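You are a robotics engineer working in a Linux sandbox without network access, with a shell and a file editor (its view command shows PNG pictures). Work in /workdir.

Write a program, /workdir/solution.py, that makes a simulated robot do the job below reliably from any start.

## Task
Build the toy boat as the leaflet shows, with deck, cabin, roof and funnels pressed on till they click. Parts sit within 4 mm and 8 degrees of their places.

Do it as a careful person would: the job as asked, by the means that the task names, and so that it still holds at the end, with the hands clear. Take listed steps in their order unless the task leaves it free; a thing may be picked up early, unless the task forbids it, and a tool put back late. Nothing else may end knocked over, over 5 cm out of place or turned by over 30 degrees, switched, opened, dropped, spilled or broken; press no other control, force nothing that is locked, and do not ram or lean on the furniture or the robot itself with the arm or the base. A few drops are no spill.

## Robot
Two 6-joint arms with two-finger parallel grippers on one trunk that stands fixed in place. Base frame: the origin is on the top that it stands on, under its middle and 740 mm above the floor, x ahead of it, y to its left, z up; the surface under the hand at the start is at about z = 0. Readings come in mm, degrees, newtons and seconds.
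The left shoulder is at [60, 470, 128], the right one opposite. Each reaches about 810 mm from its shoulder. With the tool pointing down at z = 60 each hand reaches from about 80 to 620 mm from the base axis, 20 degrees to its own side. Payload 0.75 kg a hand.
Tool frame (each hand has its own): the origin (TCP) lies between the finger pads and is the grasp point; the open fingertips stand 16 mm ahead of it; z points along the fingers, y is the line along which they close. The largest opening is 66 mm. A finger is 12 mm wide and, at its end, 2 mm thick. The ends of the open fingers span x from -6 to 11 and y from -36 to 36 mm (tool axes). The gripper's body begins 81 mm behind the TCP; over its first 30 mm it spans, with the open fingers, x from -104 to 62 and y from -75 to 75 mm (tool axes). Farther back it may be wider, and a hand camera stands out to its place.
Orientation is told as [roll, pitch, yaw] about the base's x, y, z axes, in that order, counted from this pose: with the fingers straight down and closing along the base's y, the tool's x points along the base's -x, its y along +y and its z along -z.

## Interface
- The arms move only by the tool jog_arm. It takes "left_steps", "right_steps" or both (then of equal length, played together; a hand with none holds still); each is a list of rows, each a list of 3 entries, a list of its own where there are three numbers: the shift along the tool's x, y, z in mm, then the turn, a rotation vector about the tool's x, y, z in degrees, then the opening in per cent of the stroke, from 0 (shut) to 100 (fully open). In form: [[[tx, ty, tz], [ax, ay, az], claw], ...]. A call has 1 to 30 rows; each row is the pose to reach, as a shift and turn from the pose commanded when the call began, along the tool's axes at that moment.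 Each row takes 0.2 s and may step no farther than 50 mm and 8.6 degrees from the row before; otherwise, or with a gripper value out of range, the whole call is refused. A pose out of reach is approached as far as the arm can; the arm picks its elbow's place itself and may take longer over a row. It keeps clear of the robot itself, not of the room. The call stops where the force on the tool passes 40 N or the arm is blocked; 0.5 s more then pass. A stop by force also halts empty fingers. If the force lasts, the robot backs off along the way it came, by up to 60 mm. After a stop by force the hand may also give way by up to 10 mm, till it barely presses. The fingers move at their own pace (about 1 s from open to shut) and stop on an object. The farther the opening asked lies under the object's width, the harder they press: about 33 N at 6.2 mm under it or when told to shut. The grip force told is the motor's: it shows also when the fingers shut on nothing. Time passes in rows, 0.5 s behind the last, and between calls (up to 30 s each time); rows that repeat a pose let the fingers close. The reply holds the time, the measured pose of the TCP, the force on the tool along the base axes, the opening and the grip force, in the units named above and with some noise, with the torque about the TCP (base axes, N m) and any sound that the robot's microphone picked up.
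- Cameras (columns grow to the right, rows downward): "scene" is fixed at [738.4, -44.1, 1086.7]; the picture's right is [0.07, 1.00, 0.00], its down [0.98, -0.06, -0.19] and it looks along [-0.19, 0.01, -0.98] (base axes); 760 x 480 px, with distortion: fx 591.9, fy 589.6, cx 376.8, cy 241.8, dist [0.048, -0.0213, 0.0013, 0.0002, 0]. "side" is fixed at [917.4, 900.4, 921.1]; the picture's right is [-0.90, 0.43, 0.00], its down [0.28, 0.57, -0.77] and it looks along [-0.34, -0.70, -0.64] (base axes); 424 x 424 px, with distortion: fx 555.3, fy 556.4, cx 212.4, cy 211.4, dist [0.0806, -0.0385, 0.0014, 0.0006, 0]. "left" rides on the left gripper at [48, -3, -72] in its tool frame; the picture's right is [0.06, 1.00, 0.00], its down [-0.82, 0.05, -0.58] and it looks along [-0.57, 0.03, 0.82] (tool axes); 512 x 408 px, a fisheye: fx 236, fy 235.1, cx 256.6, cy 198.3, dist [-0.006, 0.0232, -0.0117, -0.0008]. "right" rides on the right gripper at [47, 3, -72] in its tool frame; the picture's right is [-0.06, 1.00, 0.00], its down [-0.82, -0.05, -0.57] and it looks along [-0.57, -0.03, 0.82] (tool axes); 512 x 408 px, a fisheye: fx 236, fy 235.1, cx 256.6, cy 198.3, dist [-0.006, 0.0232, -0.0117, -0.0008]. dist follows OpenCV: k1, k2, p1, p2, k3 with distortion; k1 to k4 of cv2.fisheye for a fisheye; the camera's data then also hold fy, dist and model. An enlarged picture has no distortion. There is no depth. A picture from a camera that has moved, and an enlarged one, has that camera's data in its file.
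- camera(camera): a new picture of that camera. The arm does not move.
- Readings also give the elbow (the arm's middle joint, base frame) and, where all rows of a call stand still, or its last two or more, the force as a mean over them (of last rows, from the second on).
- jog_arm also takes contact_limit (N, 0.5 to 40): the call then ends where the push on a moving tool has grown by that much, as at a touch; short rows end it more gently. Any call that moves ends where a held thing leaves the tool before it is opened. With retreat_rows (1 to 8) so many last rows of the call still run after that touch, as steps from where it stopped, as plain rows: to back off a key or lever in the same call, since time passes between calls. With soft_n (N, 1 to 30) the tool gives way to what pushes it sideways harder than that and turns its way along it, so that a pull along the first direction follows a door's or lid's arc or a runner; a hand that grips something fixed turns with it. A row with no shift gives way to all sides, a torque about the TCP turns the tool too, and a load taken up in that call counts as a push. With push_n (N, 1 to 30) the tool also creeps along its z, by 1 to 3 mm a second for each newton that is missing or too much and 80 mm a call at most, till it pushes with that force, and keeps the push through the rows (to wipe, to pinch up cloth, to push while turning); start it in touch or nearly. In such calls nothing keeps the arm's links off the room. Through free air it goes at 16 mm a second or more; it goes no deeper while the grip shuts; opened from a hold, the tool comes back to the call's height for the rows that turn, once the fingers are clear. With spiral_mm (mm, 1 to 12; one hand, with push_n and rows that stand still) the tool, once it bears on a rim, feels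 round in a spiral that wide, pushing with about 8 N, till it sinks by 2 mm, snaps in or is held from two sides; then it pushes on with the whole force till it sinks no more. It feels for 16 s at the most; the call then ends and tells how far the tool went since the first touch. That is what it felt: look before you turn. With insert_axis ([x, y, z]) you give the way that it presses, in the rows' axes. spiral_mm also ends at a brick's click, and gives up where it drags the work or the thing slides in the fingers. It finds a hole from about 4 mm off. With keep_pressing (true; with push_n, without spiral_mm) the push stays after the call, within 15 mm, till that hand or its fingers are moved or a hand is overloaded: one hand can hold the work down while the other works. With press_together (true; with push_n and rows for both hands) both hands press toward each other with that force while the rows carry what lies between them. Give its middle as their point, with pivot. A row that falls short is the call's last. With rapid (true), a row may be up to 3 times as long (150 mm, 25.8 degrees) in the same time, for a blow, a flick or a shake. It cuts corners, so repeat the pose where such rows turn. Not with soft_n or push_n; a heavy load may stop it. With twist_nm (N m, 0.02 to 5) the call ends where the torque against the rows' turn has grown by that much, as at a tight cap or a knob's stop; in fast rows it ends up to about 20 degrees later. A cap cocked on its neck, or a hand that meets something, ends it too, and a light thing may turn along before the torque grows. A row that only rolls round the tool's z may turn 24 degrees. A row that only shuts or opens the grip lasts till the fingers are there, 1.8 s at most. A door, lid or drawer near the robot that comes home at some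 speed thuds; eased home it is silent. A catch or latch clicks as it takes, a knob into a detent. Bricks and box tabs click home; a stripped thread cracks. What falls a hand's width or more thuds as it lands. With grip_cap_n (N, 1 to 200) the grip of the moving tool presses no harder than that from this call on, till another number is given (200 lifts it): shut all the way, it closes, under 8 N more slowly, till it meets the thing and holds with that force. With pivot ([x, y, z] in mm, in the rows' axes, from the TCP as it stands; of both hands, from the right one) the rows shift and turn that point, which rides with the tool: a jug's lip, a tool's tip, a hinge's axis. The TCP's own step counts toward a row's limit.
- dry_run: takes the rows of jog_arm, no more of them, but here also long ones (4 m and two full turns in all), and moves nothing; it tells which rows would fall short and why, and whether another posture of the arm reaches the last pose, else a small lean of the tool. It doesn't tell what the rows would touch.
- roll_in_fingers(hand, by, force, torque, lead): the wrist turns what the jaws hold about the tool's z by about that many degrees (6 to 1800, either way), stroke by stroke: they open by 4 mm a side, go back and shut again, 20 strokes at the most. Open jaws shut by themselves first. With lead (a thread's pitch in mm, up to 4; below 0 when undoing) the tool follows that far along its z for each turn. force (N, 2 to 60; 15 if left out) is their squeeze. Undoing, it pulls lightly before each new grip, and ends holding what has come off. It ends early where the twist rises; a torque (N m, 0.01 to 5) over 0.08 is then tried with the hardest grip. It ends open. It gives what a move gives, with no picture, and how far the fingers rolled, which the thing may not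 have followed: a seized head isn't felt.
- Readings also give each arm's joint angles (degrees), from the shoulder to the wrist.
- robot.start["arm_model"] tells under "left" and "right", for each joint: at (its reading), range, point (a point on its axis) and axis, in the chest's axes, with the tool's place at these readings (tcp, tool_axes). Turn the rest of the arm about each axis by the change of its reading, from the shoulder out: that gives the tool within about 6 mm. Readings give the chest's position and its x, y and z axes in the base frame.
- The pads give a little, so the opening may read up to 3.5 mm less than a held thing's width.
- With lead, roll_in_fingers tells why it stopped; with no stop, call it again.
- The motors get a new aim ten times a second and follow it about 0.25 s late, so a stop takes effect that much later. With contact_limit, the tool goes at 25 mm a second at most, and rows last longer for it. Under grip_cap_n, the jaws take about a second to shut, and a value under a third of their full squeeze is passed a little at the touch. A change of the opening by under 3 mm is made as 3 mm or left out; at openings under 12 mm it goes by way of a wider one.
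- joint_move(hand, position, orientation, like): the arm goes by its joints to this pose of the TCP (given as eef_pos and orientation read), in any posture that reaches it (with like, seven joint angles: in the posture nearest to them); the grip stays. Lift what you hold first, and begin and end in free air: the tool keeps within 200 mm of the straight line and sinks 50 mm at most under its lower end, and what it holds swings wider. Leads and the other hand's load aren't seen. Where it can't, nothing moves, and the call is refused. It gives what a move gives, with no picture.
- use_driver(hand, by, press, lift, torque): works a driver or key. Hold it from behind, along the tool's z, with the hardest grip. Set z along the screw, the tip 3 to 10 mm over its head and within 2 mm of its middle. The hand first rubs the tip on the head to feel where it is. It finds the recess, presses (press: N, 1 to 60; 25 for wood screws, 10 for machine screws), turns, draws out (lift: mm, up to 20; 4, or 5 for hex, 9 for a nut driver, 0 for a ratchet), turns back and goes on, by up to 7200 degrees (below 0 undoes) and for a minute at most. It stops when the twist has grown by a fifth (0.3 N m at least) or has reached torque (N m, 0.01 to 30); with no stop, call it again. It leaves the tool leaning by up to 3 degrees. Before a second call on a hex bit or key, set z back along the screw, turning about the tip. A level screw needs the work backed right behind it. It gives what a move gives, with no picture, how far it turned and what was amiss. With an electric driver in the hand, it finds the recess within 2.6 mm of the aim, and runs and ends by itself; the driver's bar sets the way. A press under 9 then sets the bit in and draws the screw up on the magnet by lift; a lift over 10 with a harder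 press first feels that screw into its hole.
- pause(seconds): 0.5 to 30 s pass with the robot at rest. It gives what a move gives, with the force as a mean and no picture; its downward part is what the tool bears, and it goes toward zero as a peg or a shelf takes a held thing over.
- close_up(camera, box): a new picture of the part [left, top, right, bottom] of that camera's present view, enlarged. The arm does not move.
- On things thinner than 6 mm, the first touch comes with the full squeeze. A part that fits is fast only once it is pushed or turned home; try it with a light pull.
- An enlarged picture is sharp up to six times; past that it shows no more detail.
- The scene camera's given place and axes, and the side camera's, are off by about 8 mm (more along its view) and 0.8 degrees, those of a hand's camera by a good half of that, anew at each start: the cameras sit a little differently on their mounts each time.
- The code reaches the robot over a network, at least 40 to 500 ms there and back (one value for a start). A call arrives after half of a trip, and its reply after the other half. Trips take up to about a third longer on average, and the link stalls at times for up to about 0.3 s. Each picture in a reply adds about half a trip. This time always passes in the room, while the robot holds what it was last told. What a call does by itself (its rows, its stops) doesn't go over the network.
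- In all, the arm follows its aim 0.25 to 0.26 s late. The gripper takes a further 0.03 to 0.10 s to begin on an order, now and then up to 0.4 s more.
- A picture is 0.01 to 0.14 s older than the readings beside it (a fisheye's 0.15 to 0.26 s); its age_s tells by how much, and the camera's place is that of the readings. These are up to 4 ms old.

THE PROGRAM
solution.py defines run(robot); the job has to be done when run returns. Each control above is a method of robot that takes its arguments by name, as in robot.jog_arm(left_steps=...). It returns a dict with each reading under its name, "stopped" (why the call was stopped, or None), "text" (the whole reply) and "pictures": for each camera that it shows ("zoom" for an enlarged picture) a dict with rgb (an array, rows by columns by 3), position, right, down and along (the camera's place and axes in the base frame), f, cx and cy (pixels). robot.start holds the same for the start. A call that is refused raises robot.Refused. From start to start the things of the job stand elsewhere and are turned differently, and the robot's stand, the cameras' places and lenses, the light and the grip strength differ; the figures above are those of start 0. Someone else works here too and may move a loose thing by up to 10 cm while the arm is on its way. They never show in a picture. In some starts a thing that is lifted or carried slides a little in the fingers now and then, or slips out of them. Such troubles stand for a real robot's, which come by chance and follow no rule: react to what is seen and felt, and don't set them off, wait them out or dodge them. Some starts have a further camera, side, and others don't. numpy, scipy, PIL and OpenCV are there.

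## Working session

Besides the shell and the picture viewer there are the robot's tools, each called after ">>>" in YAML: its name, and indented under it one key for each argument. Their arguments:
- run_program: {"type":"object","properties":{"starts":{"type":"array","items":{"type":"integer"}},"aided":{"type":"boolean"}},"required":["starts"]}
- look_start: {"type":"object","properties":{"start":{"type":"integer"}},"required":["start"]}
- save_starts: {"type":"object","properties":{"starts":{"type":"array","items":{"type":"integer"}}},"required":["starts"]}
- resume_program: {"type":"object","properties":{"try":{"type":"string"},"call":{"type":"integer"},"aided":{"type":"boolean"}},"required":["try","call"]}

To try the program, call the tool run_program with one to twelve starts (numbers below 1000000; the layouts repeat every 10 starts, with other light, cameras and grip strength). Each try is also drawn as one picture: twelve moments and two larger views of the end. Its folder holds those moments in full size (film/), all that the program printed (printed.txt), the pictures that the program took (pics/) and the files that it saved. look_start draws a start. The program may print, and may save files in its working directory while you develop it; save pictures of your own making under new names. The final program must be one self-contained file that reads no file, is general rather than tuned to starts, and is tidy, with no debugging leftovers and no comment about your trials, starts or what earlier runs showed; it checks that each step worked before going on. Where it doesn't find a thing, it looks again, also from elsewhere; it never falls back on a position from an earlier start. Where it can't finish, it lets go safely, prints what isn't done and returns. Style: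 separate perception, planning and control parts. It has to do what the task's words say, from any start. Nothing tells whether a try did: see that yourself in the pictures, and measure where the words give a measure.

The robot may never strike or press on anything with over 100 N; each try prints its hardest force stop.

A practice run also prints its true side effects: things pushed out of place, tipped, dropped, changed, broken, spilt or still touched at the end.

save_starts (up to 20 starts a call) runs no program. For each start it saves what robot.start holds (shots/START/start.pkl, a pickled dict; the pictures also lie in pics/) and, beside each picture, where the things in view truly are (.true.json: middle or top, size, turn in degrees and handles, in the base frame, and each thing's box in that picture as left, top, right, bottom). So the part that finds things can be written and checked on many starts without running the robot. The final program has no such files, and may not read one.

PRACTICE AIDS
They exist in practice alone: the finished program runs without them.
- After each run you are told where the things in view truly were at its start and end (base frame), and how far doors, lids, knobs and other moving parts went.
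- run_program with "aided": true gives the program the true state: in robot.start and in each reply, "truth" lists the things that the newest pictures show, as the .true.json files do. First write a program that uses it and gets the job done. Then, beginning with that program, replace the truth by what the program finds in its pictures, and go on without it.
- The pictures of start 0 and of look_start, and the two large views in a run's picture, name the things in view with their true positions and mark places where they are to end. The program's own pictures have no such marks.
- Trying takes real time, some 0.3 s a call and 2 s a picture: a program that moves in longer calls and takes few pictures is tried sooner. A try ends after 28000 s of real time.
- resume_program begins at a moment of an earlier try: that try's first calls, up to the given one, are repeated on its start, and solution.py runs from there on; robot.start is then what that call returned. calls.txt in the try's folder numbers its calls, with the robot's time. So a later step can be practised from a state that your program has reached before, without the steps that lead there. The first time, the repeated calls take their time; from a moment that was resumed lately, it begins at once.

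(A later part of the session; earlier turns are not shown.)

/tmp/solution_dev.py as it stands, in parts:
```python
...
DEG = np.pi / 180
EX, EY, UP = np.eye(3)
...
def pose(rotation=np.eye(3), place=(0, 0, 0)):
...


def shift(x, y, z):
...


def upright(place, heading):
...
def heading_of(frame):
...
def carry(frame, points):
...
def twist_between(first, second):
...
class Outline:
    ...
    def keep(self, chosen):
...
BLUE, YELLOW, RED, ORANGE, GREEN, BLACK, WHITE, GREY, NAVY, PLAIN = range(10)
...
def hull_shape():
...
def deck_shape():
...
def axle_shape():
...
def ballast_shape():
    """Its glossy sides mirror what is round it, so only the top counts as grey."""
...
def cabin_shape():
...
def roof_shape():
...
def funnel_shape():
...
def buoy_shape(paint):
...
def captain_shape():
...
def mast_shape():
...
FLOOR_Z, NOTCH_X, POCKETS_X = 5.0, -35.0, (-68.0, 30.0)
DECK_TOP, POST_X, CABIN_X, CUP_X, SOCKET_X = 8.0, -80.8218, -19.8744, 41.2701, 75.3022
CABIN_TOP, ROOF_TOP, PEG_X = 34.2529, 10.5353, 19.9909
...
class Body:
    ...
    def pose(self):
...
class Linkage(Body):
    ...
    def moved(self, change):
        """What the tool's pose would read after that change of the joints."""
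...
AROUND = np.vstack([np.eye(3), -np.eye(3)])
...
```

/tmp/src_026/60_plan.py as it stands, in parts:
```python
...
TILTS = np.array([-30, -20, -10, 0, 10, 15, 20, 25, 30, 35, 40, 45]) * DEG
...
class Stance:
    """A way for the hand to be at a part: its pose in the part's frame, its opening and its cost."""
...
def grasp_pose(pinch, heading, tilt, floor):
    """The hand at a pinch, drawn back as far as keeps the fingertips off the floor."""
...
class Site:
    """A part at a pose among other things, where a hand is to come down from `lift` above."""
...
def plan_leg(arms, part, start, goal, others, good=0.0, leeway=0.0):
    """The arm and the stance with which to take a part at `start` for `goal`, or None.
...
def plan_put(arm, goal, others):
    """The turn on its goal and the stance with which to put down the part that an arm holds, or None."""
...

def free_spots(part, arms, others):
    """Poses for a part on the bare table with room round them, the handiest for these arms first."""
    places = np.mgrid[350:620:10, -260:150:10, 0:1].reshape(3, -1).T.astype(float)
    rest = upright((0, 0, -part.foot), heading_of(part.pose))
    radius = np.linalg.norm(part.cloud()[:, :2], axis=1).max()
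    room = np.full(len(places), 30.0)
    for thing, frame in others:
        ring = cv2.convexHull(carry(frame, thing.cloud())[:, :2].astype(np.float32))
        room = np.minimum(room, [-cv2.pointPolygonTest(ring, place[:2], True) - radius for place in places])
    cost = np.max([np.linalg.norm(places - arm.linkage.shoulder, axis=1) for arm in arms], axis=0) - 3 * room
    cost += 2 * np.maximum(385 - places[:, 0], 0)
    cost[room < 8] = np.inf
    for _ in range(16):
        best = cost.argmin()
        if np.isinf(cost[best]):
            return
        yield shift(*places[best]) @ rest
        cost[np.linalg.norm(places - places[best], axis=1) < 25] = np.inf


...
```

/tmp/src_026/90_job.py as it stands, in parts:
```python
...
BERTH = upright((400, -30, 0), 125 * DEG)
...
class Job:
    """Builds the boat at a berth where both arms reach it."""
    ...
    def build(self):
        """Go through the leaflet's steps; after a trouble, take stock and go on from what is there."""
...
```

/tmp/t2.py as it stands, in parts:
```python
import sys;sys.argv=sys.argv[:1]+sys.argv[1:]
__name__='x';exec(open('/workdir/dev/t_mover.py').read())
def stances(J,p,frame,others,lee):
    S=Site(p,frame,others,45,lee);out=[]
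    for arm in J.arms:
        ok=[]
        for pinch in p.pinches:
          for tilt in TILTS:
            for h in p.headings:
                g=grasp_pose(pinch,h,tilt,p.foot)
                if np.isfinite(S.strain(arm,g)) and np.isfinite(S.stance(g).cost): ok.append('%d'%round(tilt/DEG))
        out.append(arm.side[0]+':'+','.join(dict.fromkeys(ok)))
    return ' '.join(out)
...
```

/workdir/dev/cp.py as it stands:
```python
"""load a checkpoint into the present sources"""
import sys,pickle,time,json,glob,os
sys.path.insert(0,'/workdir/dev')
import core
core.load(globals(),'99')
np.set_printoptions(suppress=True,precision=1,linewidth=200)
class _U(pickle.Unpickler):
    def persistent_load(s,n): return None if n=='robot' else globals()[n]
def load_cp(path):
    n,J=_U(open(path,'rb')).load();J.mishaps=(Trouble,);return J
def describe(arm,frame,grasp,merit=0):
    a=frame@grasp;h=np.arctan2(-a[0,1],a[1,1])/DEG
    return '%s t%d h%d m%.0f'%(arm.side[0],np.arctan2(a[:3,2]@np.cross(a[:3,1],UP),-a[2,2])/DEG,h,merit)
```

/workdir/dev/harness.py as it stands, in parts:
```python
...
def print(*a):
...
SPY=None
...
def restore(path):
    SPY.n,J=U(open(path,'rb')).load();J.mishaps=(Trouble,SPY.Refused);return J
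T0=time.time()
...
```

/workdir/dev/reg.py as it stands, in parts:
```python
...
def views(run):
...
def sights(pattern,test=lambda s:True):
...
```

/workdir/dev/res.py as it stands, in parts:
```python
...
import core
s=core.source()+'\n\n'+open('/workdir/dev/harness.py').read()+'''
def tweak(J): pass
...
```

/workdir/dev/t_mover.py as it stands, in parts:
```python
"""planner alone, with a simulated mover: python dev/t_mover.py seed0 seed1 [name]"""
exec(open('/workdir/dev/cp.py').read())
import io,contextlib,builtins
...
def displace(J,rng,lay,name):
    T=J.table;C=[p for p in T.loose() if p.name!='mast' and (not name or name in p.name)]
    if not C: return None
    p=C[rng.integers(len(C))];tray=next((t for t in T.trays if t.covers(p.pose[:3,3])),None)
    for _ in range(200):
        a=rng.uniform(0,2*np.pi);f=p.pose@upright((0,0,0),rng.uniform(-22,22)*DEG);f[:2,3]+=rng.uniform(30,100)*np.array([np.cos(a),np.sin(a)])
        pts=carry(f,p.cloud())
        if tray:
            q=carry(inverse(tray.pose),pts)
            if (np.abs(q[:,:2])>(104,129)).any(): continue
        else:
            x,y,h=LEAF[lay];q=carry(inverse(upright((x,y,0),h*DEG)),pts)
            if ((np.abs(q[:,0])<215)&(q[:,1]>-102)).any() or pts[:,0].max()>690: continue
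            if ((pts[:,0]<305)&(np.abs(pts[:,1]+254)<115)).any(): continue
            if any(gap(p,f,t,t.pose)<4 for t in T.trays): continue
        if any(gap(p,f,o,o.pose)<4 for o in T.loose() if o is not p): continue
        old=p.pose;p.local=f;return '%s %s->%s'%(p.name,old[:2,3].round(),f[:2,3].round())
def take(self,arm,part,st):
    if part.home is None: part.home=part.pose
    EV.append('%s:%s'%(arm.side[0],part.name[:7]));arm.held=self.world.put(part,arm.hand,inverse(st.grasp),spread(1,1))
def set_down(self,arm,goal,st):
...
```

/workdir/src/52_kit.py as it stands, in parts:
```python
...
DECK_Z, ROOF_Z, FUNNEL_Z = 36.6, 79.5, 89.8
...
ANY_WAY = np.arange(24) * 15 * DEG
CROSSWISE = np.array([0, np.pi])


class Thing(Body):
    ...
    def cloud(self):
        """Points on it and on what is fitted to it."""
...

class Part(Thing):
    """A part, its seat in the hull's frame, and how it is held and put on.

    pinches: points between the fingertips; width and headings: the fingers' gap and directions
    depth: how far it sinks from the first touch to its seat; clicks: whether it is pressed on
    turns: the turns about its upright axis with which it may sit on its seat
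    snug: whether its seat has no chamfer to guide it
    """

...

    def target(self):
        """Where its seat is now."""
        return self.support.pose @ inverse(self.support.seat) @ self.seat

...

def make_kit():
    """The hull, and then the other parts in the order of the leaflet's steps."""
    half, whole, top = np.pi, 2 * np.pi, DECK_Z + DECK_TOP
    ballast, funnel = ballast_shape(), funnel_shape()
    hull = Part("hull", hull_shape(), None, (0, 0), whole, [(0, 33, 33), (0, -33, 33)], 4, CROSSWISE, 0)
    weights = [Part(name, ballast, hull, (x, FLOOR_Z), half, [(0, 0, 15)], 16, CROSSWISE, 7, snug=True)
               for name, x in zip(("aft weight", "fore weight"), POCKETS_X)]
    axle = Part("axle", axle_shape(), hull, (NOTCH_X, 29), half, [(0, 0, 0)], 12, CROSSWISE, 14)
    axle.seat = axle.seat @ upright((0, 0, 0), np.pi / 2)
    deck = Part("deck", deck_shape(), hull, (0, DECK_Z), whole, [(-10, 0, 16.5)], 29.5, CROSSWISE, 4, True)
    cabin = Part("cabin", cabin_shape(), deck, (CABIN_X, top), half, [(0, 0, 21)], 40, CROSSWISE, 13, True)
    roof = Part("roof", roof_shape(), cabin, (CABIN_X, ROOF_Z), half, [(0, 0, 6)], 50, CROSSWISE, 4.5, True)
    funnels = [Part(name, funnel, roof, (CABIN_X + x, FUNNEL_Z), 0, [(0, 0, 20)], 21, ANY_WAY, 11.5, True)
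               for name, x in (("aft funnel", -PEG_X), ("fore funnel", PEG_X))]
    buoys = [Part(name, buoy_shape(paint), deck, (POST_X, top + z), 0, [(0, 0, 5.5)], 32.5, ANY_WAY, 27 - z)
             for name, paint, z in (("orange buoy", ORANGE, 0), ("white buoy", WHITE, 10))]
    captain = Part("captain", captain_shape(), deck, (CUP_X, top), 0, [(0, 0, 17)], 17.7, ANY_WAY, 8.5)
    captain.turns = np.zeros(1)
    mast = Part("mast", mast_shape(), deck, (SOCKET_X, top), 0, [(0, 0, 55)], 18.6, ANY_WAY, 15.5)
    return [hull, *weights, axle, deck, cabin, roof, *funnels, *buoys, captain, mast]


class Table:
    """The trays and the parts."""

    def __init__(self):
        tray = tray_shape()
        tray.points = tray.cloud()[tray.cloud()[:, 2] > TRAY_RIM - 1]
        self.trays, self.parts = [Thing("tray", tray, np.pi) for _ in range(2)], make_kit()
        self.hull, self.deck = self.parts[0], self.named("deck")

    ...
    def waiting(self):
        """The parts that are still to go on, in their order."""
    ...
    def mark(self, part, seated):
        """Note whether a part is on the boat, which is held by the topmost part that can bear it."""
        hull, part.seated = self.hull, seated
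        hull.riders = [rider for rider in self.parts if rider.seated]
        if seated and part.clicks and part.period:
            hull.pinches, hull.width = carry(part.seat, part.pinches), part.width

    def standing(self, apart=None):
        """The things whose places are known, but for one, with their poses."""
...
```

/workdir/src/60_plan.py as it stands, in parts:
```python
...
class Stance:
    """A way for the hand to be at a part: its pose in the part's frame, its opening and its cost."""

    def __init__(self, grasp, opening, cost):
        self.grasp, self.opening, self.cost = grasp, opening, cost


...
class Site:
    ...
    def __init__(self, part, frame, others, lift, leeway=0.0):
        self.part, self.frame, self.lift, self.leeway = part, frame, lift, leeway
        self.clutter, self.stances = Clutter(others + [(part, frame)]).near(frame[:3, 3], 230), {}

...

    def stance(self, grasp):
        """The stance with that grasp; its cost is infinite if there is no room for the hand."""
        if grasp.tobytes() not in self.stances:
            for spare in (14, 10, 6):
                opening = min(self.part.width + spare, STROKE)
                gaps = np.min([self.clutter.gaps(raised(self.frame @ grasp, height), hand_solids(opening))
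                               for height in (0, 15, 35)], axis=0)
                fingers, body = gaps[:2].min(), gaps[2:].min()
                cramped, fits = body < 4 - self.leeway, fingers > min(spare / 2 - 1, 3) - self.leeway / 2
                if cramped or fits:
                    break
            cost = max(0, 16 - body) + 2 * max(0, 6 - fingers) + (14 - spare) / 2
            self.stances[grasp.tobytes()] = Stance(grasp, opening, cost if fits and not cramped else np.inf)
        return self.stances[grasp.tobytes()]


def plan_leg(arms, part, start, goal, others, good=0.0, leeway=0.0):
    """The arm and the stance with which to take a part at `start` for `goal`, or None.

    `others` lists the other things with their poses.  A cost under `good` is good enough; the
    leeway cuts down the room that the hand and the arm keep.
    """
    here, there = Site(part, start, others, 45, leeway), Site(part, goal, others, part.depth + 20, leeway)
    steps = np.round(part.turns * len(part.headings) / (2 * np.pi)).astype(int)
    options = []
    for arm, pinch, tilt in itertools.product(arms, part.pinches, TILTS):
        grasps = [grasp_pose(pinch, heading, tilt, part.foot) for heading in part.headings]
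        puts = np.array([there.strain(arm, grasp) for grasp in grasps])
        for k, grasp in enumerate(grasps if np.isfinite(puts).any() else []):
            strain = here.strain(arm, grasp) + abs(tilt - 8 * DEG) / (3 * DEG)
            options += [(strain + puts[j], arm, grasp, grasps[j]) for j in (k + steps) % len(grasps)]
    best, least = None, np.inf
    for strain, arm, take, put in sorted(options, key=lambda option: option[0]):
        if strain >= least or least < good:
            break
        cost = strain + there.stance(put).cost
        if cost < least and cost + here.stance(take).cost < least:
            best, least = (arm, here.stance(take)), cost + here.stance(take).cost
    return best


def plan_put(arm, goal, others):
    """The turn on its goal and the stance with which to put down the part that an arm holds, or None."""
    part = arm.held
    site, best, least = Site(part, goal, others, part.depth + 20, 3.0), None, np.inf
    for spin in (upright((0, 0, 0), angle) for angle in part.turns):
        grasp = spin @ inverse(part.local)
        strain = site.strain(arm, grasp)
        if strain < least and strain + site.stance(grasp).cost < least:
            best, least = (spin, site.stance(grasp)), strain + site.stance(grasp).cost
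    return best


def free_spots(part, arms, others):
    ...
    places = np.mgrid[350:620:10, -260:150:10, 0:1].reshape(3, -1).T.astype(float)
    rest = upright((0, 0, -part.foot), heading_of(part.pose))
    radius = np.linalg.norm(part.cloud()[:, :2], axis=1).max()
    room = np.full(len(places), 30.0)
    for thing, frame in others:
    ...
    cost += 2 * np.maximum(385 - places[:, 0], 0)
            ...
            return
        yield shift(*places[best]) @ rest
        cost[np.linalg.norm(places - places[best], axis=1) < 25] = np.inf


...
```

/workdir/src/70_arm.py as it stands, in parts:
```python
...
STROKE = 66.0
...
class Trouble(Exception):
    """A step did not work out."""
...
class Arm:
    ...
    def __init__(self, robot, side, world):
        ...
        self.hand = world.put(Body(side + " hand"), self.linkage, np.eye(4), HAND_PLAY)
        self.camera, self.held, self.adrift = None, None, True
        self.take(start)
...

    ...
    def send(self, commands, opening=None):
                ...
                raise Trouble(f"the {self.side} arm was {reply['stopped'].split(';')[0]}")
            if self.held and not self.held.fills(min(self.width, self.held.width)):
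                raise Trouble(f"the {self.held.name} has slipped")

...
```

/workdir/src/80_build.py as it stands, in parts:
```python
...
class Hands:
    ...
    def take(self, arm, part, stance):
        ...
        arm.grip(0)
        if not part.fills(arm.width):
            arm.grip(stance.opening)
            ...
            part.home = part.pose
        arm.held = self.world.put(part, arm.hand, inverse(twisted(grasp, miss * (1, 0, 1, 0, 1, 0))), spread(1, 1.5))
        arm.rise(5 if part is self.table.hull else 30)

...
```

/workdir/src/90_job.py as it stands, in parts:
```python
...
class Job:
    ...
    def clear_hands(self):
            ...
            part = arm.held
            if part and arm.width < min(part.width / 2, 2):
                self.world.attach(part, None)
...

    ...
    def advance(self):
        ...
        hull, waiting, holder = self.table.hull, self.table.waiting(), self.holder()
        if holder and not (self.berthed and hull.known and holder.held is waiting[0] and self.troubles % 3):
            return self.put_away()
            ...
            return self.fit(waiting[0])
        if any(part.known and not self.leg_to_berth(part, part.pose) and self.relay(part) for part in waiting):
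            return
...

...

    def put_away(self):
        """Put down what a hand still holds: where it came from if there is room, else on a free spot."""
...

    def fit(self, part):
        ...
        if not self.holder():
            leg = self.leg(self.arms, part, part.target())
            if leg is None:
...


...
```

```bash
cd /workdir && python - <<'E'
def sub(f,a,b):
    s=open(f).read();assert s.count(a)==1,(f,a,s.count(a));open(f,'w').write(s.replace(a,b))
K='src/52_kit.py'
s=open(K).read()
i=s.index('class Part(Thing)');j=s.index('    def target(self)')
s=s[:i]+'''class Hold:
    """A point of a part to be between the fingertips, the part's width there, and the hand's headings."""

    def __init__(self, pinch, width, headings=CROSSWISE):
        self.pinch, self.width, self.headings = np.array(pinch, float), width, headings

    def fills(self, opening):
        """Whether fingers that have shut to this opening can be holding the part."""
        return max(0.5, self.width - 6) < opening < self.width + 2.5


class Part(Thing):
    """A part, its seat in the hull's frame, and how it is held and put on.

    holds: those by which it is put on; handles: further ones that serve to move it about
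    depth: how far it sinks from the first touch to its seat; clicks: whether it is pressed on
    turns: the turns about its upright axis with which it may sit on its seat
    snug: whether its seat has no chamfer to guide it; stands: whether it can be left on the table
    """

    def __init__(self, name, shape, support, seat, period, hold, depth, clicks=False):
        super().__init__(name, shape, period)
        self.support, self.seat, self.holds, self.handles = support, shift(seat[0], 0, seat[1]), [hold], []
        self.turns = np.arange(0, 2 * np.pi - 1e-6, period) if period else ANY_WAY
        self.depth, self.clicks, self.snug, self.stands = depth, clicks, False, True
        self.seated, self.clicked, self.home = False, False, None

'''+s[j:]
i=s.index('def make_kit');j=s.index('class Table')
s=s[:i]+'''def make_kit():
    """The hull, and then the other parts in the order of the leaflet's steps."""
    half, whole, top = np.pi, 2 * np.pi, DECK_Z + DECK_TOP
    hull = Part("hull", hull_shape(), None, (0, 0), whole, Hold((0, 33, 33), 4), 0)
    hull.holds.append(Hold((0, -33, 33), 4))
    weights = [Part(name, ballast_shape(), hull, (x, FLOOR_Z), half, Hold((0, 0, 15), 16), 7)
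               for name, x in zip(("aft weight", "fore weight"), POCKETS_X)]
    for weight in weights:
        weight.snug, weight.handles = True, [Hold((0, 0, 15), 30, LENGTHWISE)]
    axle = Part("axle", axle_shape(), hull, (NOTCH_X, 29), half, Hold((0, 0, 0), 12), 14)
    axle.seat = axle.seat @ upright((0, 0, 0), np.pi / 2)
    deck = Part("deck", deck_shape(), hull, (0, DECK_Z), whole, Hold((-10, 0, 16.5), 29.5), 4, True)
    cabin = Part("cabin", cabin_shape(), deck, (CABIN_X, top), half, Hold((0, 0, 21), 40), 13, True)
    roof = Part("roof", roof_shape(), cabin, (CABIN_X, ROOF_Z), half, Hold((0, 0, 6), 50), 4.5, True)
    roof.handles = [Hold((x, 0, 17.5), 9.8, ANY_WAY) for x in (-PEG_X, PEG_X)]
    funnels = [Part(name, funnel_shape(), roof, (CABIN_X + x, FUNNEL_Z), 0, Hold((0, 0, 20), 21, ANY_WAY), 11.5, True)
               for name, x in (("aft funnel", -PEG_X), ("fore funnel", PEG_X))]
    buoys = [Part(name, buoy_shape(paint), deck, (POST_X, top + z), 0, Hold((0, 0, 5.5), 32.5, ANY_WAY), 27 - z)
             for name, paint, z in (("orange buoy", ORANGE, 0), ("white buoy", WHITE, 10))]
    captain = Part("captain", captain_shape(), deck, (CUP_X, top), 0, Hold((0, 0, 17), 17.7, ANY_WAY), 8.5)
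    mast = Part("mast", mast_shape(), deck, (SOCKET_X, top), 0, Hold((0, 0, 55), 18.6, ANY_WAY), 15.5)
    captain.turns, mast.stands = np.zeros(1), False
    return [hull, *weights, axle, deck, cabin, roof, *funnels, *buoys, captain, mast]


'''+s[j:]
s=s.replace('CROSSWISE = np.array([0, np.pi])\n','CROSSWISE, LENGTHWISE = ANY_WAY[::12], ANY_WAY[6::12]\n')
s=s.replace('hull.pinches, hull.width = carry(part.seat, part.pinches), part.width','hull.holds, hull.handles = [Hold(carry(part.seat, hold.pinch), hold.width) for hold in part.holds], []')
open(K,'w').write(s)
P='src/60_plan.py'
sub(P,'''    """A way for the hand to be at a part: its pose in the part's frame, its opening and its cost."""

    def __init__(self, grasp, opening, cost):
        self.grasp, self.opening, self.cost = grasp, opening, cost''','''    """A way for the hand to be at a hold: its pose in the part's frame, its opening and its cost."""

    def __init__(self, hold, grasp, opening, cost):
        self.hold, self.grasp, self.opening, self.cost = hold, grasp, opening, cost''')
sub(P,'''        self.part, self.frame, self.lift, self.leeway = part, frame, lift, leeway''','''        self.frame, self.lift, self.leeway = frame, lift, leeway''')
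sub(P,'def stance(self, grasp):','def stance(self, hold, grasp):')
sub(P,'opening = min(self.part.width + spare, STROKE)','opening = min(hold.width + spare, STROKE)')
sub(P,'Stance(grasp, opening, cost if','Stance(hold, grasp, opening, cost if')
s=open(P).read()
i=s.index('def plan_leg');j=s.index('def plan_put')
s=s[:i]+'''def plan_leg(arms, part, holds, start, goal, others, good=0.0, leeway=0.0):
    """The arm and the stance with which to take a part at `start` for `goal`, or None.

    `others` lists the other things with their poses.  A cost under `good` is good enough; the
    leeway cuts down the room that the hand and the arm keep.
    """
    here, there = Site(part, start, others, 45, leeway), Site(part, goal, others, part.depth + 20, leeway)
    options = []
    for arm, hold, tilt in itertools.product(arms, holds, TILTS):
        turns = np.zeros(1) if hold.pinch[:2].any() else part.turns
        steps = np.round(turns * len(hold.headings) / (2 * np.pi)).astype(int)
        grasps = [grasp_pose(hold.pinch, heading, tilt, part.foot) for heading in hold.headings]
        puts = np.array([there.strain(arm, grasp) for grasp in grasps])
        for k, grasp in enumerate(grasps if np.isfinite(puts).any() else []):
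            strain = here.strain(arm, grasp) + abs(tilt - 8 * DEG) / (3 * DEG) + 10 * (hold in part.handles)
            options += [(strain + puts[j], arm, hold, grasp, grasps[j]) for j in (k + steps) % len(grasps)]
    best, least = None, np.inf
    for strain, arm, hold, take, put in sorted(options, key=lambda option: option[0]):
        if strain >= least or least < good:
            break
        cost = strain + there.stance(hold, put).cost
        if cost < least and cost + here.stance(hold, take).cost < least:
            best, least = (arm, here.stance(hold, take)), cost + here.stance(hold, take).cost
    return best


'''+s[j:]
s=s.replace('''        if strain < least and strain + site.stance(grasp).cost < least:
            best, least = (spin, site.stance(grasp)), strain + site.stance(grasp).cost''','''        if strain < least and strain + site.stance(arm.hold, grasp).cost < least:
            best, least = (spin, site.stance(arm.hold, grasp)), strain + site.stance(arm.hold, grasp).cost''')
s=s.replace('''    rest = upright((0, 0, -part.foot), heading_of(part.pose))
''','')
s=s.replace('''        yield shift(*places[best]) @ rest
''','''        out = places[best] - arms[0].linkage.shoulder
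        for heading in [heading_of(part.pose)] + [np.arctan2(out[1], out[0])] * bool(part.period):
            yield upright(places[best] - part.foot * UP, heading)
''')
open(P,'w').write(s)
sub('src/70_arm.py','self.camera, self.held, self.adrift = None, None, True','self.camera, self.held, self.hold, self.adrift = None, None, None, True')
sub('src/70_arm.py','self.held.fills(min(self.width, self.held.width))','self.hold.fills(min(self.width, self.hold.width))')
sub('src/80_build.py','if not part.fills(arm.width):','if not stance.hold.fills(arm.width):')
sub('src/80_build.py','''        arm.held = self.world.put(part, arm.hand''','''        arm.hold = stance.hold
        arm.held = self.world.put(part, arm.hand''')
J='src/90_job.py'
sub(J,'min(part.width / 2, 2)','min(arm.hold.width / 2, 2)')
s=open(J).read()
i=s.index('        if any(part.known and not self.leg_to_berth');j=s.index('    def put_away')
s=s[:i]+'''        awkward = [part for part in waiting if part.known and not self.leg_to_berth(part, part.pose)]
        if any(self.relay(part) for part in awkward) or waiting[0] in awkward and self.make_room(waiting[0]):
            return
        if (np.abs(twist_between(BERTH, hull.pose)[[0, 1, 5]]) > (12, 12, 6 * DEG)).any():
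            self.move(hull, BERTH, self.arms)
        self.berthed = True

    def at_berth(self, part):
        """The things that stand about when it is this part's turn at the berth."""
        parts = self.table.parts
        boat = parts[:parts.index(part)]
        return [(thing, frame) for thing, frame in self.table.standing(part) if thing not in boat] + [
            (thing, BERTH @ thing.seat) for thing in boat]

    def leg_to_berth(self, part, start):
        return plan_leg(self.arms, part, part.holds, start, BERTH @ part.seat, self.at_berth(part), np.inf)

    def relay(self, part, clear_of=()):
        """Bring a part to a spot from which it can go to its seat, or else a step nearer to one.

        Returns whether it could be moved.
        """
        now, later, seat = self.table.standing(part) + list(clear_of), self.at_berth(part), BERTH @ part.seat
        for taker in self.arms if part.stands else ():
            if not plan_leg([taker], part, part.holds, seat, seat, later, np.inf):
                continue
            for spot in free_spots(part, [taker], now + later):
                if self.leg_to_berth(part, spot) and self.move(part, spot, self.arms):
                    return True
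            giver = [arm for arm in self.arms if arm is not taker]
            for spot in free_spots(part, [taker] + giver, now):
                if plan_leg([taker], part, part.holds, spot, spot, now, np.inf) and self.move(part, spot, giver):
                    return True
        return False

    def make_room(self, part):
        """Take away the nearest neighbour of a part.  Returns whether there was one that could be moved."""
        distances = {other: np.linalg.norm(other.pose[:2, 3] - part.pose[:2, 3])
                     for other in self.table.waiting() if other.known and other is not part}
        zone = [(part, shift(*step) @ part.pose) for step in 60 * AROUND]
        return any(distances[other] < 90 and self.relay(other, zone) for other in sorted(distances, key=distances.get))

    def leg(self, arms, part, holds, goal):
        """The arm and the stance with which to take a part to a goal; after troubles, with less room."""
        legs = (plan_leg(arms, part, holds, part.pose, goal, self.table.standing(part), leeway=leeway)
                for leeway in ((0, 3) if self.troubles > 1 else (0,)))
        return next(filter(None, legs), None)

    def move(self, part, goal, arms):
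        """Move a part to a pose on the table.  Returns False if none of the arms can."""
        others = self.table.standing(part)
        leg = self.leg(arms, part, part.holds + part.handles, goal)
        if leg:
            arm, stance = leg
            self.hands.take(arm, part, stance)
            put = plan_put(arm, goal, others)
            if put is None:
                raise Trouble(f"the {part.name} cannot be put down as it is held")
            self.hands.set_down(arm, goal @ put[0], put[1])
        return bool(leg)

'''+s[j:]
s=s.replace('leg = self.leg(self.arms, part, part.target())','leg = self.leg(self.arms, part, part.holds, part.target())')
s=s.replace('holder.held is waiting[0] and self.troubles % 3)','holder.hold in waiting[0].holds and self.troubles % 3)')
open(J,'w').write(s)
# dev: checkpoints of older runs get the present kit data
s=open('dev/cp.py').read()
s=s.replace("J.mishaps=(Trouble,);return J","J.mishaps=(Trouble,);return upgrade(J)")
s+='''
exec(open('/workdir/dev/upgrade.py').read())
'''
open('dev/cp.py','w').write(s)
open('dev/upgrade.py','w').write('''def upgrade(J):
    for p,q in zip(J.table.parts,make_kit()):
        for k in('holds','handles','stands','snug','depth'): setattr(p,k,getattr(q,k))
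        for k,v in q.__dict__.items(): p.__dict__.setdefault(k,v)
    for p in J.table.parts:
        if p.seated: J.table.mark(p,True)
    for a in J.arms: a.hold=a.held and a.held.holds[0]
    for k,v in Table().__dict__.items(): J.table.__dict__.setdefault(k,v)
    return J
''')
s=open('dev/harness.py').read()
s=s.replace("J.mishaps=(Trouble,SPY.Refused);return J","J.mishaps=(Trouble,SPY.Refused);exec(open('/workdir/dev/upgrade.py').read(),globals());return upgrade(J)")
open('dev/harness.py','w').write(s)
sub('dev/t_mover.py',"arm.held=self.world.put(part,arm.hand","arm.hold=st.hold;arm.held=self.world.put(part,arm.hand")
sub('dev/t_mover.py',"if p.name!='mast' and","if p.name!='mast' and not p.riders and")
s=open('/tmp/t2.py').read().replace('for pinch in p.pinches:','for hold in p.holds+p.handles:').replace('p.headings','hold.headings').replace('grasp_pose(pinch','grasp_pose(hold.pinch').replace('S.stance(g)','S.stance(hold,g)');open('dev/t_why.py','w').write(s)
E
export OMP_NUM_THREADS=1 OPENBLAS_NUM_THREADS=1; (for s in 0 12 32 33; do python dev/t_mover.py $s $((s+1)); done > /tmp/m1.txt 2>&1 & for s in 40 71 75; do python dev/t_mover.py $s $((s+1)); done > /tmp/m2.txt 2>&1; wait); cat /tmp/m1.txt /tmp/m2.txt | grep -v -E "^bad|^$|^Trouble"
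```

```text
0 ok [] [] at 10 ['aft funnel [425. 120.]->[457. 121.]'] 17 moves, troubles 0 15s
l:orange >390,0 r:orange >390,-170 l:white b>390,0 r:white b>350,-260 r:hull>400,-30 r:aft wei r:fore we r:axle r:deck l:cabin l:roof l:aft fun l:fore fu r:orange  r:white b l:captain l:mast
12 ok [] [] at 5 ['captain [471. 247.]->[495. 229.]'] 18 moves, troubles 2 22s
l:orange >390,0 r:orange >380,-170 l:white b>390,0 r:white b>350,-260 r:hull>400,-30 r:aft wei r:fore we r:axle r:deck l:cabin l:roof>550,-60 r:roof l:aft fun l:fore fu r:orange  r:white b l:captain l:mast
32 ok [] [] at 5 ['roof [507. 130.]->[458. 162.]'] 21 moves, troubles 2 49s
l:orange >390,0 r:orange >380,-170 l:white b>390,0 r:white b>350,-260 r:hull>400,-30 r:aft wei r:fore we r:axle r:deck l:cabin l:aft fun>420,40 l:fore fu>480,20 l:captain>350,140 l:roof>550,-60 r:roof l:aft fun l:fore fu r:orange  r:white b l:captain l:mast
33 ok [] [] at 2 ['roof [519. 120.]->[476. 173.]'] 20 moves, troubles 2 40s
l:orange >390,0 r:orange >380,-180 l:white b>390,0 r:white b>350,-260 r:hull>400,-30 r:aft wei r:fore we r:axle r:deck l:cabin r:fore fu>370,-220 l:captain>350,140 l:roof>560,-70 r:roof l:aft fun r:fore fu r:orange  r:white b l:captain l:mast
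40 ok [] [] at 5 ['fore funnel [418. 177.]->[465. 152.]'] 18 moves, troubles 1 23s
l:orange >390,0 r:orange >390,-170 l:white b>390,0 r:white b>350,-260 r:hull>400,-30 r:aft wei r:fore we r:axle r:deck l:cabin l:fore fu>350,140 l:roof l:aft fun l:fore fu r:orange  r:white b l:captain l:mast
71 ok [] [] at 2 ['roof [503. 143.]->[448. 197.]'] 20 moves, troubles 2 51s
l:orange >380,0 r:orange >390,-210 l:white b>380,0 r:white b>350,-250 r:hull>400,-30 r:aft wei r:fore we r:axle r:deck l:cabin l:aft fun>440,40 l:captain>350,110 l:roof>570,0 r:roof l:aft fun l:fore fu r:orange  r:white b l:captain l:mast
75 ok [] [] at 1 ['aft weight [ 602. -242.]->[ 521. -210.]'] 18 moves, troubles 0 16s
l:orange >360,30 r:aft wei>350,-260 r:orange >350,-210 l:white b>360,30 r:white b>360,-150 r:hull>400,-30 r:aft wei r:fore we r:axle r:deck l:cabin l:roof l:aft fun l:fore fu r:orange  r:white b l:captain l:mast
```

```bash
cd /workdir && export OMP_NUM_THREADS=1 OPENBLAS_NUM_THREADS=1; (nohup python dev/t_mover.py 100 220 > /tmp/m1.txt 2>&1 &) ; (nohup python dev/t_mover.py 300 420 > /tmp/m2.txt 2>&1 &) ; python - <<'E'
import re,cv2,numpy as np,json,glob
ims=[]
for run in ['026_start33','026_start36']:
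    S=[json.loads(l) for l in open(f'runs/{run}/sights.jsonl')]
    S=[s for s in S if s['body']=='captain' and s['cam']=='left']
    V={v['tag']:v for v in map(json.loads,open(f'runs/{run}/views.jsonl'))}
    for s in [S[0],S[2],S[4],S[-1]]:
        im=cv2.imread(f"runs/{run}/{s['view']}.jpg");v=V[s['view']];F=np.array(s['frame']);p=F[:3,:3]@[0,0,22]+F[:3,3]
        u=np.array(v['centre'])+np.array(v['focal'])*p[:2]/p[2];r=int(v['focal'][0]*32/p[2])
        c=cv2.getRectSubPix(im,(2*r,2*r),tuple(map(float,u)));ims.append(cv2.resize(c,(300,300),interpolation=cv2.INTER_CUBIC))
cv2.imwrite('/tmp/cap.png',np.vstack([np.hstack(ims[:4]),np.hstack(ims[4:])]))
E
```

```text
(no output)
```

View /tmp/cap.png

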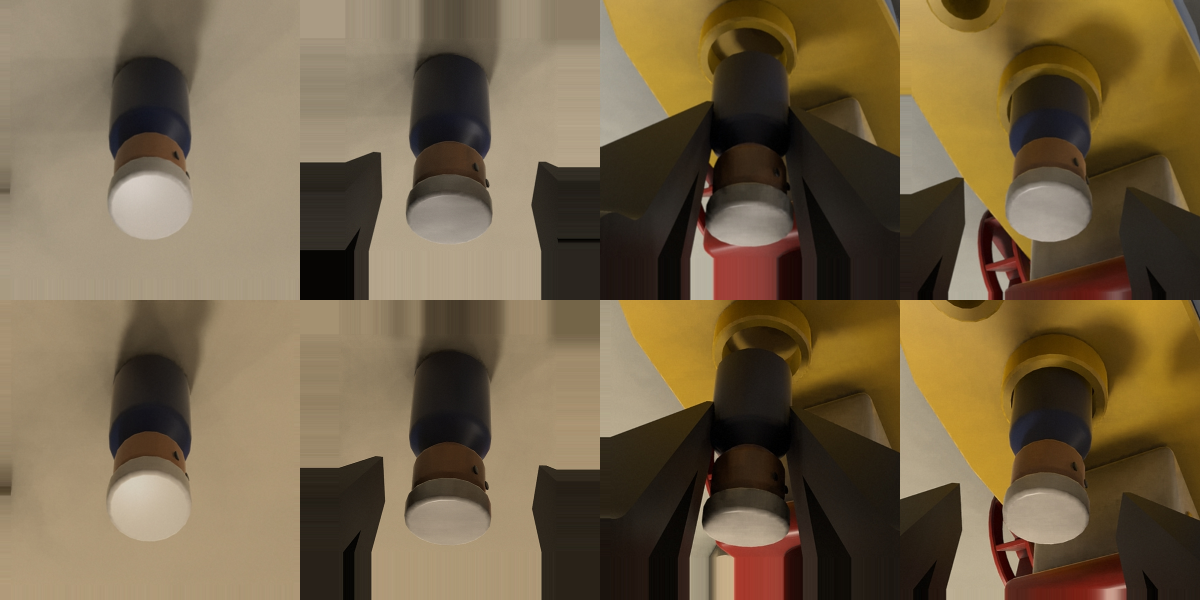

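```bash
sleep 575; cat /tmp/m1.txt /tmp/m2.txt
```

```text
133 ok [] [] at 5 ['roof [519. 120.]->[473. 175.]'] 20 moves, troubles 2 42s
326 ok [] [] at 5 ['roof [528. 146.]->[486. 205.]'] 20 moves, troubles 2 45s
```

```bash
sleep 575; sleep 0; cat /tmp/m1.txt /tmp/m2.txt | wc -l
```

```text
3
```

```bash
sleep 575; cat /tmp/m1.txt /tmp/m2.txt | wc -l
```

```text
5
```

```bash
sleep 420; cat /tmp/m1.txt /tmp/m2.txt
```

```text
133 ok [] [] at 5 ['roof [519. 120.]->[473. 175.]'] 20 moves, troubles 2 42s
175 ok [] ['hull hits roof'] at 0 ['roof [513. 183.]->[495. 225.]'] 18 moves, troubles 0 19s
bad 1 of 120 1957s
326 ok [] [] at 5 ['roof [528. 146.]->[486. 205.]'] 20 moves, troubles 2 45s
353 FAIL ['cabin'] [] at 9 ['cabin [595. 124.]->[604. 187.]'] 9 moves, troubles 9 36s
382 ok [] [] at 5 ['roof [507. 130.]->[481. 191.]'] 21 moves, troubles 2 50s
403 ok [] [] at 0 ['captain [475. 232.]->[460. 144.]'] 20 moves, troubles 0 25s
406 FAIL ['aft weight'] [] at 4 ['hull [467. -98.]->[ 566. -110.]'] 4 moves, troubles 9 22s
```

```bash
cd /workdir && python - <<'E'
def sub(f,a,b):
    s=open(f).read();assert s.count(a)==1,(f,a,s.count(a));open(f,'w').write(s.replace(a,b))
sub('src/52_kit.py','''    hull.holds.append(Hold((0, -33, 33), 4))
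''','''    hull.holds.append(Hold((0, -33, 33), 4))
    hull.handles = [Hold((-102.6, 0, 33), 4.5, LENGTHWISE)] + [Hold((-62, y, 33), 4) for y in (33, -33)]
''')
sub('src/60_plan.py','''    radius = np.linalg.norm(part.cloud()[:, :2], axis=1).max()
    room = np.full(len(places), 30.0)
    for thing, frame in others:
        ring = cv2.convexHull(carry(frame, thing.cloud())[:, :2].astype(np.float32))
        room = np.minimum(room, [-cv2.pointPolygonTest(ring, place[:2], True) - radius for place in places])
''','''    room = np.minimum(room_round(places, others) - np.linalg.norm(part.cloud()[:, :2], axis=1).max(), 30)
''')
sub('src/60_plan.py','''def free_spots(''','''def room_round(places, others):
    """How far each place is from the nearest outline of these things, as seen from above."""
    rings = [cv2.convexHull(carry(frame, thing.cloud())[:, :2].astype(np.float32)) for thing, frame in others]
    return np.array([min((-cv2.pointPolygonTest(ring, place[:2], True) for ring in rings), default=np.inf)
                     for place in places])


def free_spots(''')
sub('src/90_job.py','''        return plan_leg(self.arms, part, part.holds, start, BERTH @ part.seat, self.at_berth(part), np.inf)
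''','''        """The way to take a part from there to its seat at the berth; None also if it would lie in the berth."""
        boat = [(thing, BERTH @ thing.seat) for thing in self.table.parts[:4]]
        if room_round(carry(start, part.cloud()[::5]), boat).min() > 6:
            return plan_leg(self.arms, part, part.holds, start, BERTH @ part.seat, self.at_berth(part), np.inf)
''')
E
sed -i 's/boat = \[(thing, BERTH @ thing.seat) for thing in self.table.parts\[:4\]\]/boat = [(thing, BERTH @ thing.seat) for thing in (self.table.hull, self.table.named("axle"))]/' src/90_job.py
export OMP_NUM_THREADS=1 OPENBLAS_NUM_THREADS=1; tail -2 /tmp/m2.txt; (for s in 175 406; do python dev/t_mover.py $s $((s+1)); done > /tmp/m1.txt 2>&1 & timeout 500 python dev/t_mover.py 500 525 hull > /tmp/m3.txt 2>&1; wait); cat /tmp/m1.txt /tmp/m3.txt | grep -v -E "^$|^Trouble"
cat > /tmp/t3.py <<'E'
exec(open('/workdir/dev/cp.py').read())
J=load_cp('runs/027_start42/cp_101.pkl');__name__='x';exec(open('/workdir/dev/t_mover.py').read().split("exec(open('/workdir/dev/cp.py').read())")[1]);EV=[];BAD=[]
Job.take_stock=lambda s:None
J.build();print(EV,BAD,[p.name for p in J.table.waiting()])
E
python /tmp/t3.py | tail -3
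```

```text
403 ok [] [] at 0 ['captain [475. 232.]->[460. 144.]'] 20 moves, troubles 0 25s
406 FAIL ['aft weight'] [] at 4 ['hull [467. -98.]->[ 566. -110.]'] 4 moves, troubles 9 22s
175 ok [] [] at 0 ['roof [513. 183.]->[495. 225.]'] 19 moves, troubles 0 31s
l:roof>350,60 r:roof>350,-150 l:orange >360,30 r:orange >350,-260 l:white b>360,30 r:white b>360,-220 r:hull>400,-30 r:aft wei r:fore we r:axle r:deck l:cabin r:roof l:aft fun l:fore fu r:orange  r:white b l:captain l:mast
bad 0 of 1 31s
406 ok [] [] at 4 ['hull [467. -98.]->[ 566. -110.]'] 17 moves, troubles 0 21s
l:orange >380,30 r:orange >390,-190 l:white b>380,30 r:white b>350,-260 r:hull>400,-30 r:aft wei r:fore we r:axle r:deck l:cabin l:roof l:aft fun l:fore fu r:orange  r:white b l:captain l:mast
bad 0 of 1 21s
bad 0 of 25 366s
Trouble: no arm can take the white buoy to the boat where it stands
Trouble: no arm can take the white buoy to the boat where it stands
['r:hull>400,-30', 'r:aft wei', 'r:fore we', 'r:axle', 'r:deck', 'l:cabin', 'l:roof', 'l:aft fun', 'l:fore fu', 'r:orange '] [] ['white buoy', 'captain', 'mast']
```

```bash
cd /workdir && ls -la src dev runs | head -100 && wc -l src/*
```

```text
dev:
total 284
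drwxr-xr-x  3 agent agent 4096 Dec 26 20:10 .
drwxr-xr-x 10 agent agent 4096 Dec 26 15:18 ..
drwxr-xr-x  2 agent agent 4096 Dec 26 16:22 __pycache__
-rw-r--r--  1 agent agent  915 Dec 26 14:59 an1.py
-rw-r--r--  1 agent agent  569 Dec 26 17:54 an10.py
-rw-r--r--  1 agent agent 1963 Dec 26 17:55 an11.py
-rw-r--r--  1 agent agent  484 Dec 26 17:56 an12.py
-rw-r--r--  1 agent agent 1122 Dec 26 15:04 an2.py
-rw-r--r--  1 agent agent 1489 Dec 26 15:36 an3.py
-rw-r--r--  1 agent agent 1652 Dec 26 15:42 an4.py
-rw-r--r--  1 agent agent 1094 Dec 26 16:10 an8.py
-rw-r--r--  1 agent agent  952 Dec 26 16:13 an9.py
-rw-r--r--  1 agent agent 1241 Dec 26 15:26 armerr.py
-rw-r--r--  1 agent agent 1614 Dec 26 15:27 armerr2.py
-rw-r--r--  1 agent agent 1143 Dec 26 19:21 chk.py
-rw-r--r--  1 agent agent 1019 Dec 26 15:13 col1.py
-rw-r--r--  1 agent agent  969 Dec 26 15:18 core.py
-rw-r--r--  1 agent agent  654 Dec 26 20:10 cp.py
-rw-r--r--  1 agent agent  975 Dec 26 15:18 draw.py
-rw-r--r--  1 agent agent 1312 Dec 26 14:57 e1.py
-rw-r--r--  1 agent agent  430 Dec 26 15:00 e2.py
-rw-r--r--  1 agent agent 2047 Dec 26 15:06 e3.py
-rw-r--r--  1 agent agent 1563 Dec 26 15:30 e4.py
-rw-r--r--  1 agent agent 1634 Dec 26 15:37 e5.py
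-rw-r--r--  1 agent agent 1286 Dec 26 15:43 e6.py
-rw-r--r--  1 agent agent 1158 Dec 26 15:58 e7.py
-rw-r--r--  1 agent agent 1380 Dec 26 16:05 e8.py
-rw-r--r--  1 agent agent 1211 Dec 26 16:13 e9.py
-rw-r--r--  1 agent agent 3863 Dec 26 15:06 exp_base.py
-rw-r--r--  1 agent agent  405 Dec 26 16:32 f1.py
-rw-r--r--  1 agent agent  921 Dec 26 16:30 f2.py
-rw-r--r--  1 agent agent 1680 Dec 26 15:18 fit1.py
-rw-r--r--  1 agent agent 6102 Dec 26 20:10 harness.py
-rw-r--r--  1 agent agent 1316 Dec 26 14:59 kin.py
-rw-r--r--  1 agent agent 1184 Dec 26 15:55 leaf.py
-rw-r--r--  1 agent agent  197 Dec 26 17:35 leafshot.py
-rw-r--r--  1 agent agent  217 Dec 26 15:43 mk.py
-rw-r--r--  1 agent agent  646 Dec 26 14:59 mont.py
-rw-r--r--  1 agent agent 1632 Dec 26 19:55 moves.py
-rw-r--r--  1 agent agent 1351 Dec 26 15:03 plot.py
-rw-r--r--  1 agent agent  773 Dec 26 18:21 q1.py
-rw-r--r--  1 agent agent 1039 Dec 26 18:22 q2.py
-rw-r--r--  1 agent agent  503 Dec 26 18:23 q3.py
-rw-r--r--  1 agent agent  693 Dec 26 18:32 q4.py
-rw-r--r--  1 agent agent 1132 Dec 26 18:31 q5.py
-rw-r--r--  1 agent agent  441 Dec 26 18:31 q6.py
-rw-r--r--  1 agent agent 2021 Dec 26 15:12 rect.py
-rw-r--r--  1 agent agent 1611 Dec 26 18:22 reg.py
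-rw-r--r--  1 agent agent  628 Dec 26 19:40 res.py
-rw-r--r--  1 agent agent  979 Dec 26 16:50 s1.py
-rw-r--r--  1 agent agent  191 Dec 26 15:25 shrink.py
-rw-r--r--  1 agent agent  477 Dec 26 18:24 st.py
-rw-r--r--  1 agent agent  841 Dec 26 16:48 t_berth2.py
-rw-r--r--  1 agent agent 1491 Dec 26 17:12 t_cand.py
-rw-r--r--  1 agent agent  956 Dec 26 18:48 t_conf.py
-rw-r--r--  1 agent agent 1244 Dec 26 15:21 t_fing.py
-rw-r--r--  1 agent agent 3712 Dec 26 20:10 t_mover.py
-rw-r--r--  1 agent agent 2322 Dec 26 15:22 t_part.py
-rw-r--r--  1 agent agent 2295 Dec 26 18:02 t_plan.py
-rw-r--r--  1 agent agent  951 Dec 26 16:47 t_relay.py
-rw-r--r--  1 agent agent 1834 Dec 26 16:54 t_scan.py
-rw-r--r--  1 agent agent 1360 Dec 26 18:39 t_survey.py
-rw-r--r--  1 agent agent 1123 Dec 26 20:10 t_why.py
-rw-r--r--  1 agent agent  545 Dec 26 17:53 tr.py
-rw-r--r--  1 agent agent 3438 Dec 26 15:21 tune.py
-rw-r--r--  1 agent agent  427 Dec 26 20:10 upgrade.py
-rw-r--r--  1 agent agent  479 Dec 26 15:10 v1.py
-rw-r--r--  1 agent agent  734 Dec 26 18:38 x_close.py
-rw-r--r--  1 agent agent 1198 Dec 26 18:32 x_joint.py
-rw-r--r--  1 agent agent 1950 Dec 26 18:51 x_spiral.py

runs:
total 384
drwxr-xr-x 72 agent agent  4096 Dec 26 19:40 .
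drwxr-xr-x 10 agent agent  4096 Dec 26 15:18 ..
drwxr-xr-x  4 agent agent  4096 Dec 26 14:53 002_start5
drwxr-xr-x  4 agent agent  4096 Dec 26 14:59 003_start5
drwxr-xr-x  4 agent agent  4096 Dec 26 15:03 004_start5
drwxr-xr-x  4 agent agent  4096 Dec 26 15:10 005_start4
drwxr-xr-x  4 agent agent  4096 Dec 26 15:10 005_start7
drwxr-xr-x  4 agent agent  4096 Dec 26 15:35 006_start0
drwxr-xr-x  4 agent agent  4096 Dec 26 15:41 007_start0
drwxr-xr-x  4 agent agent  4096 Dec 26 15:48 008_start0
drwxr-xr-x  4 agent agent  4096 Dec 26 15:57 009_start0
drwxr-xr-x  4 agent agent  4096 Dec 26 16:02 010_start0
drwxr-xr-x  4 agent agent  4096 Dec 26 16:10 011_start3
drwxr-xr-x  4 agent agent  4096 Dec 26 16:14 012_start3
drwxr-xr-x  4 agent agent  4096 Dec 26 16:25 013_start3
drwxr-xr-x  4 agent agent  4096 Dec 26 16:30 014_start3
drwxr-xr-x  4 agent agent  4096 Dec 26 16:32 015_start3
drwxr-xr-x  4 agent agent  4096 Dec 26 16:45 016_start3
drwxr-xr-x  4 agent agent  4096 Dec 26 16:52 017_start0
drwxr-xr-x  4 agent agent  4096 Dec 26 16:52 017_start1
drwxr-xr-x  4 agent agent  4096 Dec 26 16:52 017_start11
drwxr-xr-x  4 agent agent  4096 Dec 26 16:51 017_start16
drwxr-xr-x  4 agent agent  4096 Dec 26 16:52 017_start2
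drwxr-xr-x  4 agent agent  4096 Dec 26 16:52 017_start3
drwxr-xr-x  4 agent agent  4096 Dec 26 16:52 017_start4
   100 src/10_geometry.py
   233 src/20_shape.py
   139 src/30_models.tpl
   307 src/40_fit.py
   151 src/50_world.py
   157 src/52_kit.py
   235 src/55_eyes.py
   255 src/60_plan.py
   189 src/70_arm.py
   177 src/80_build.py
   218 src/90_job.py
   132 src/params.json
  2293 total
```

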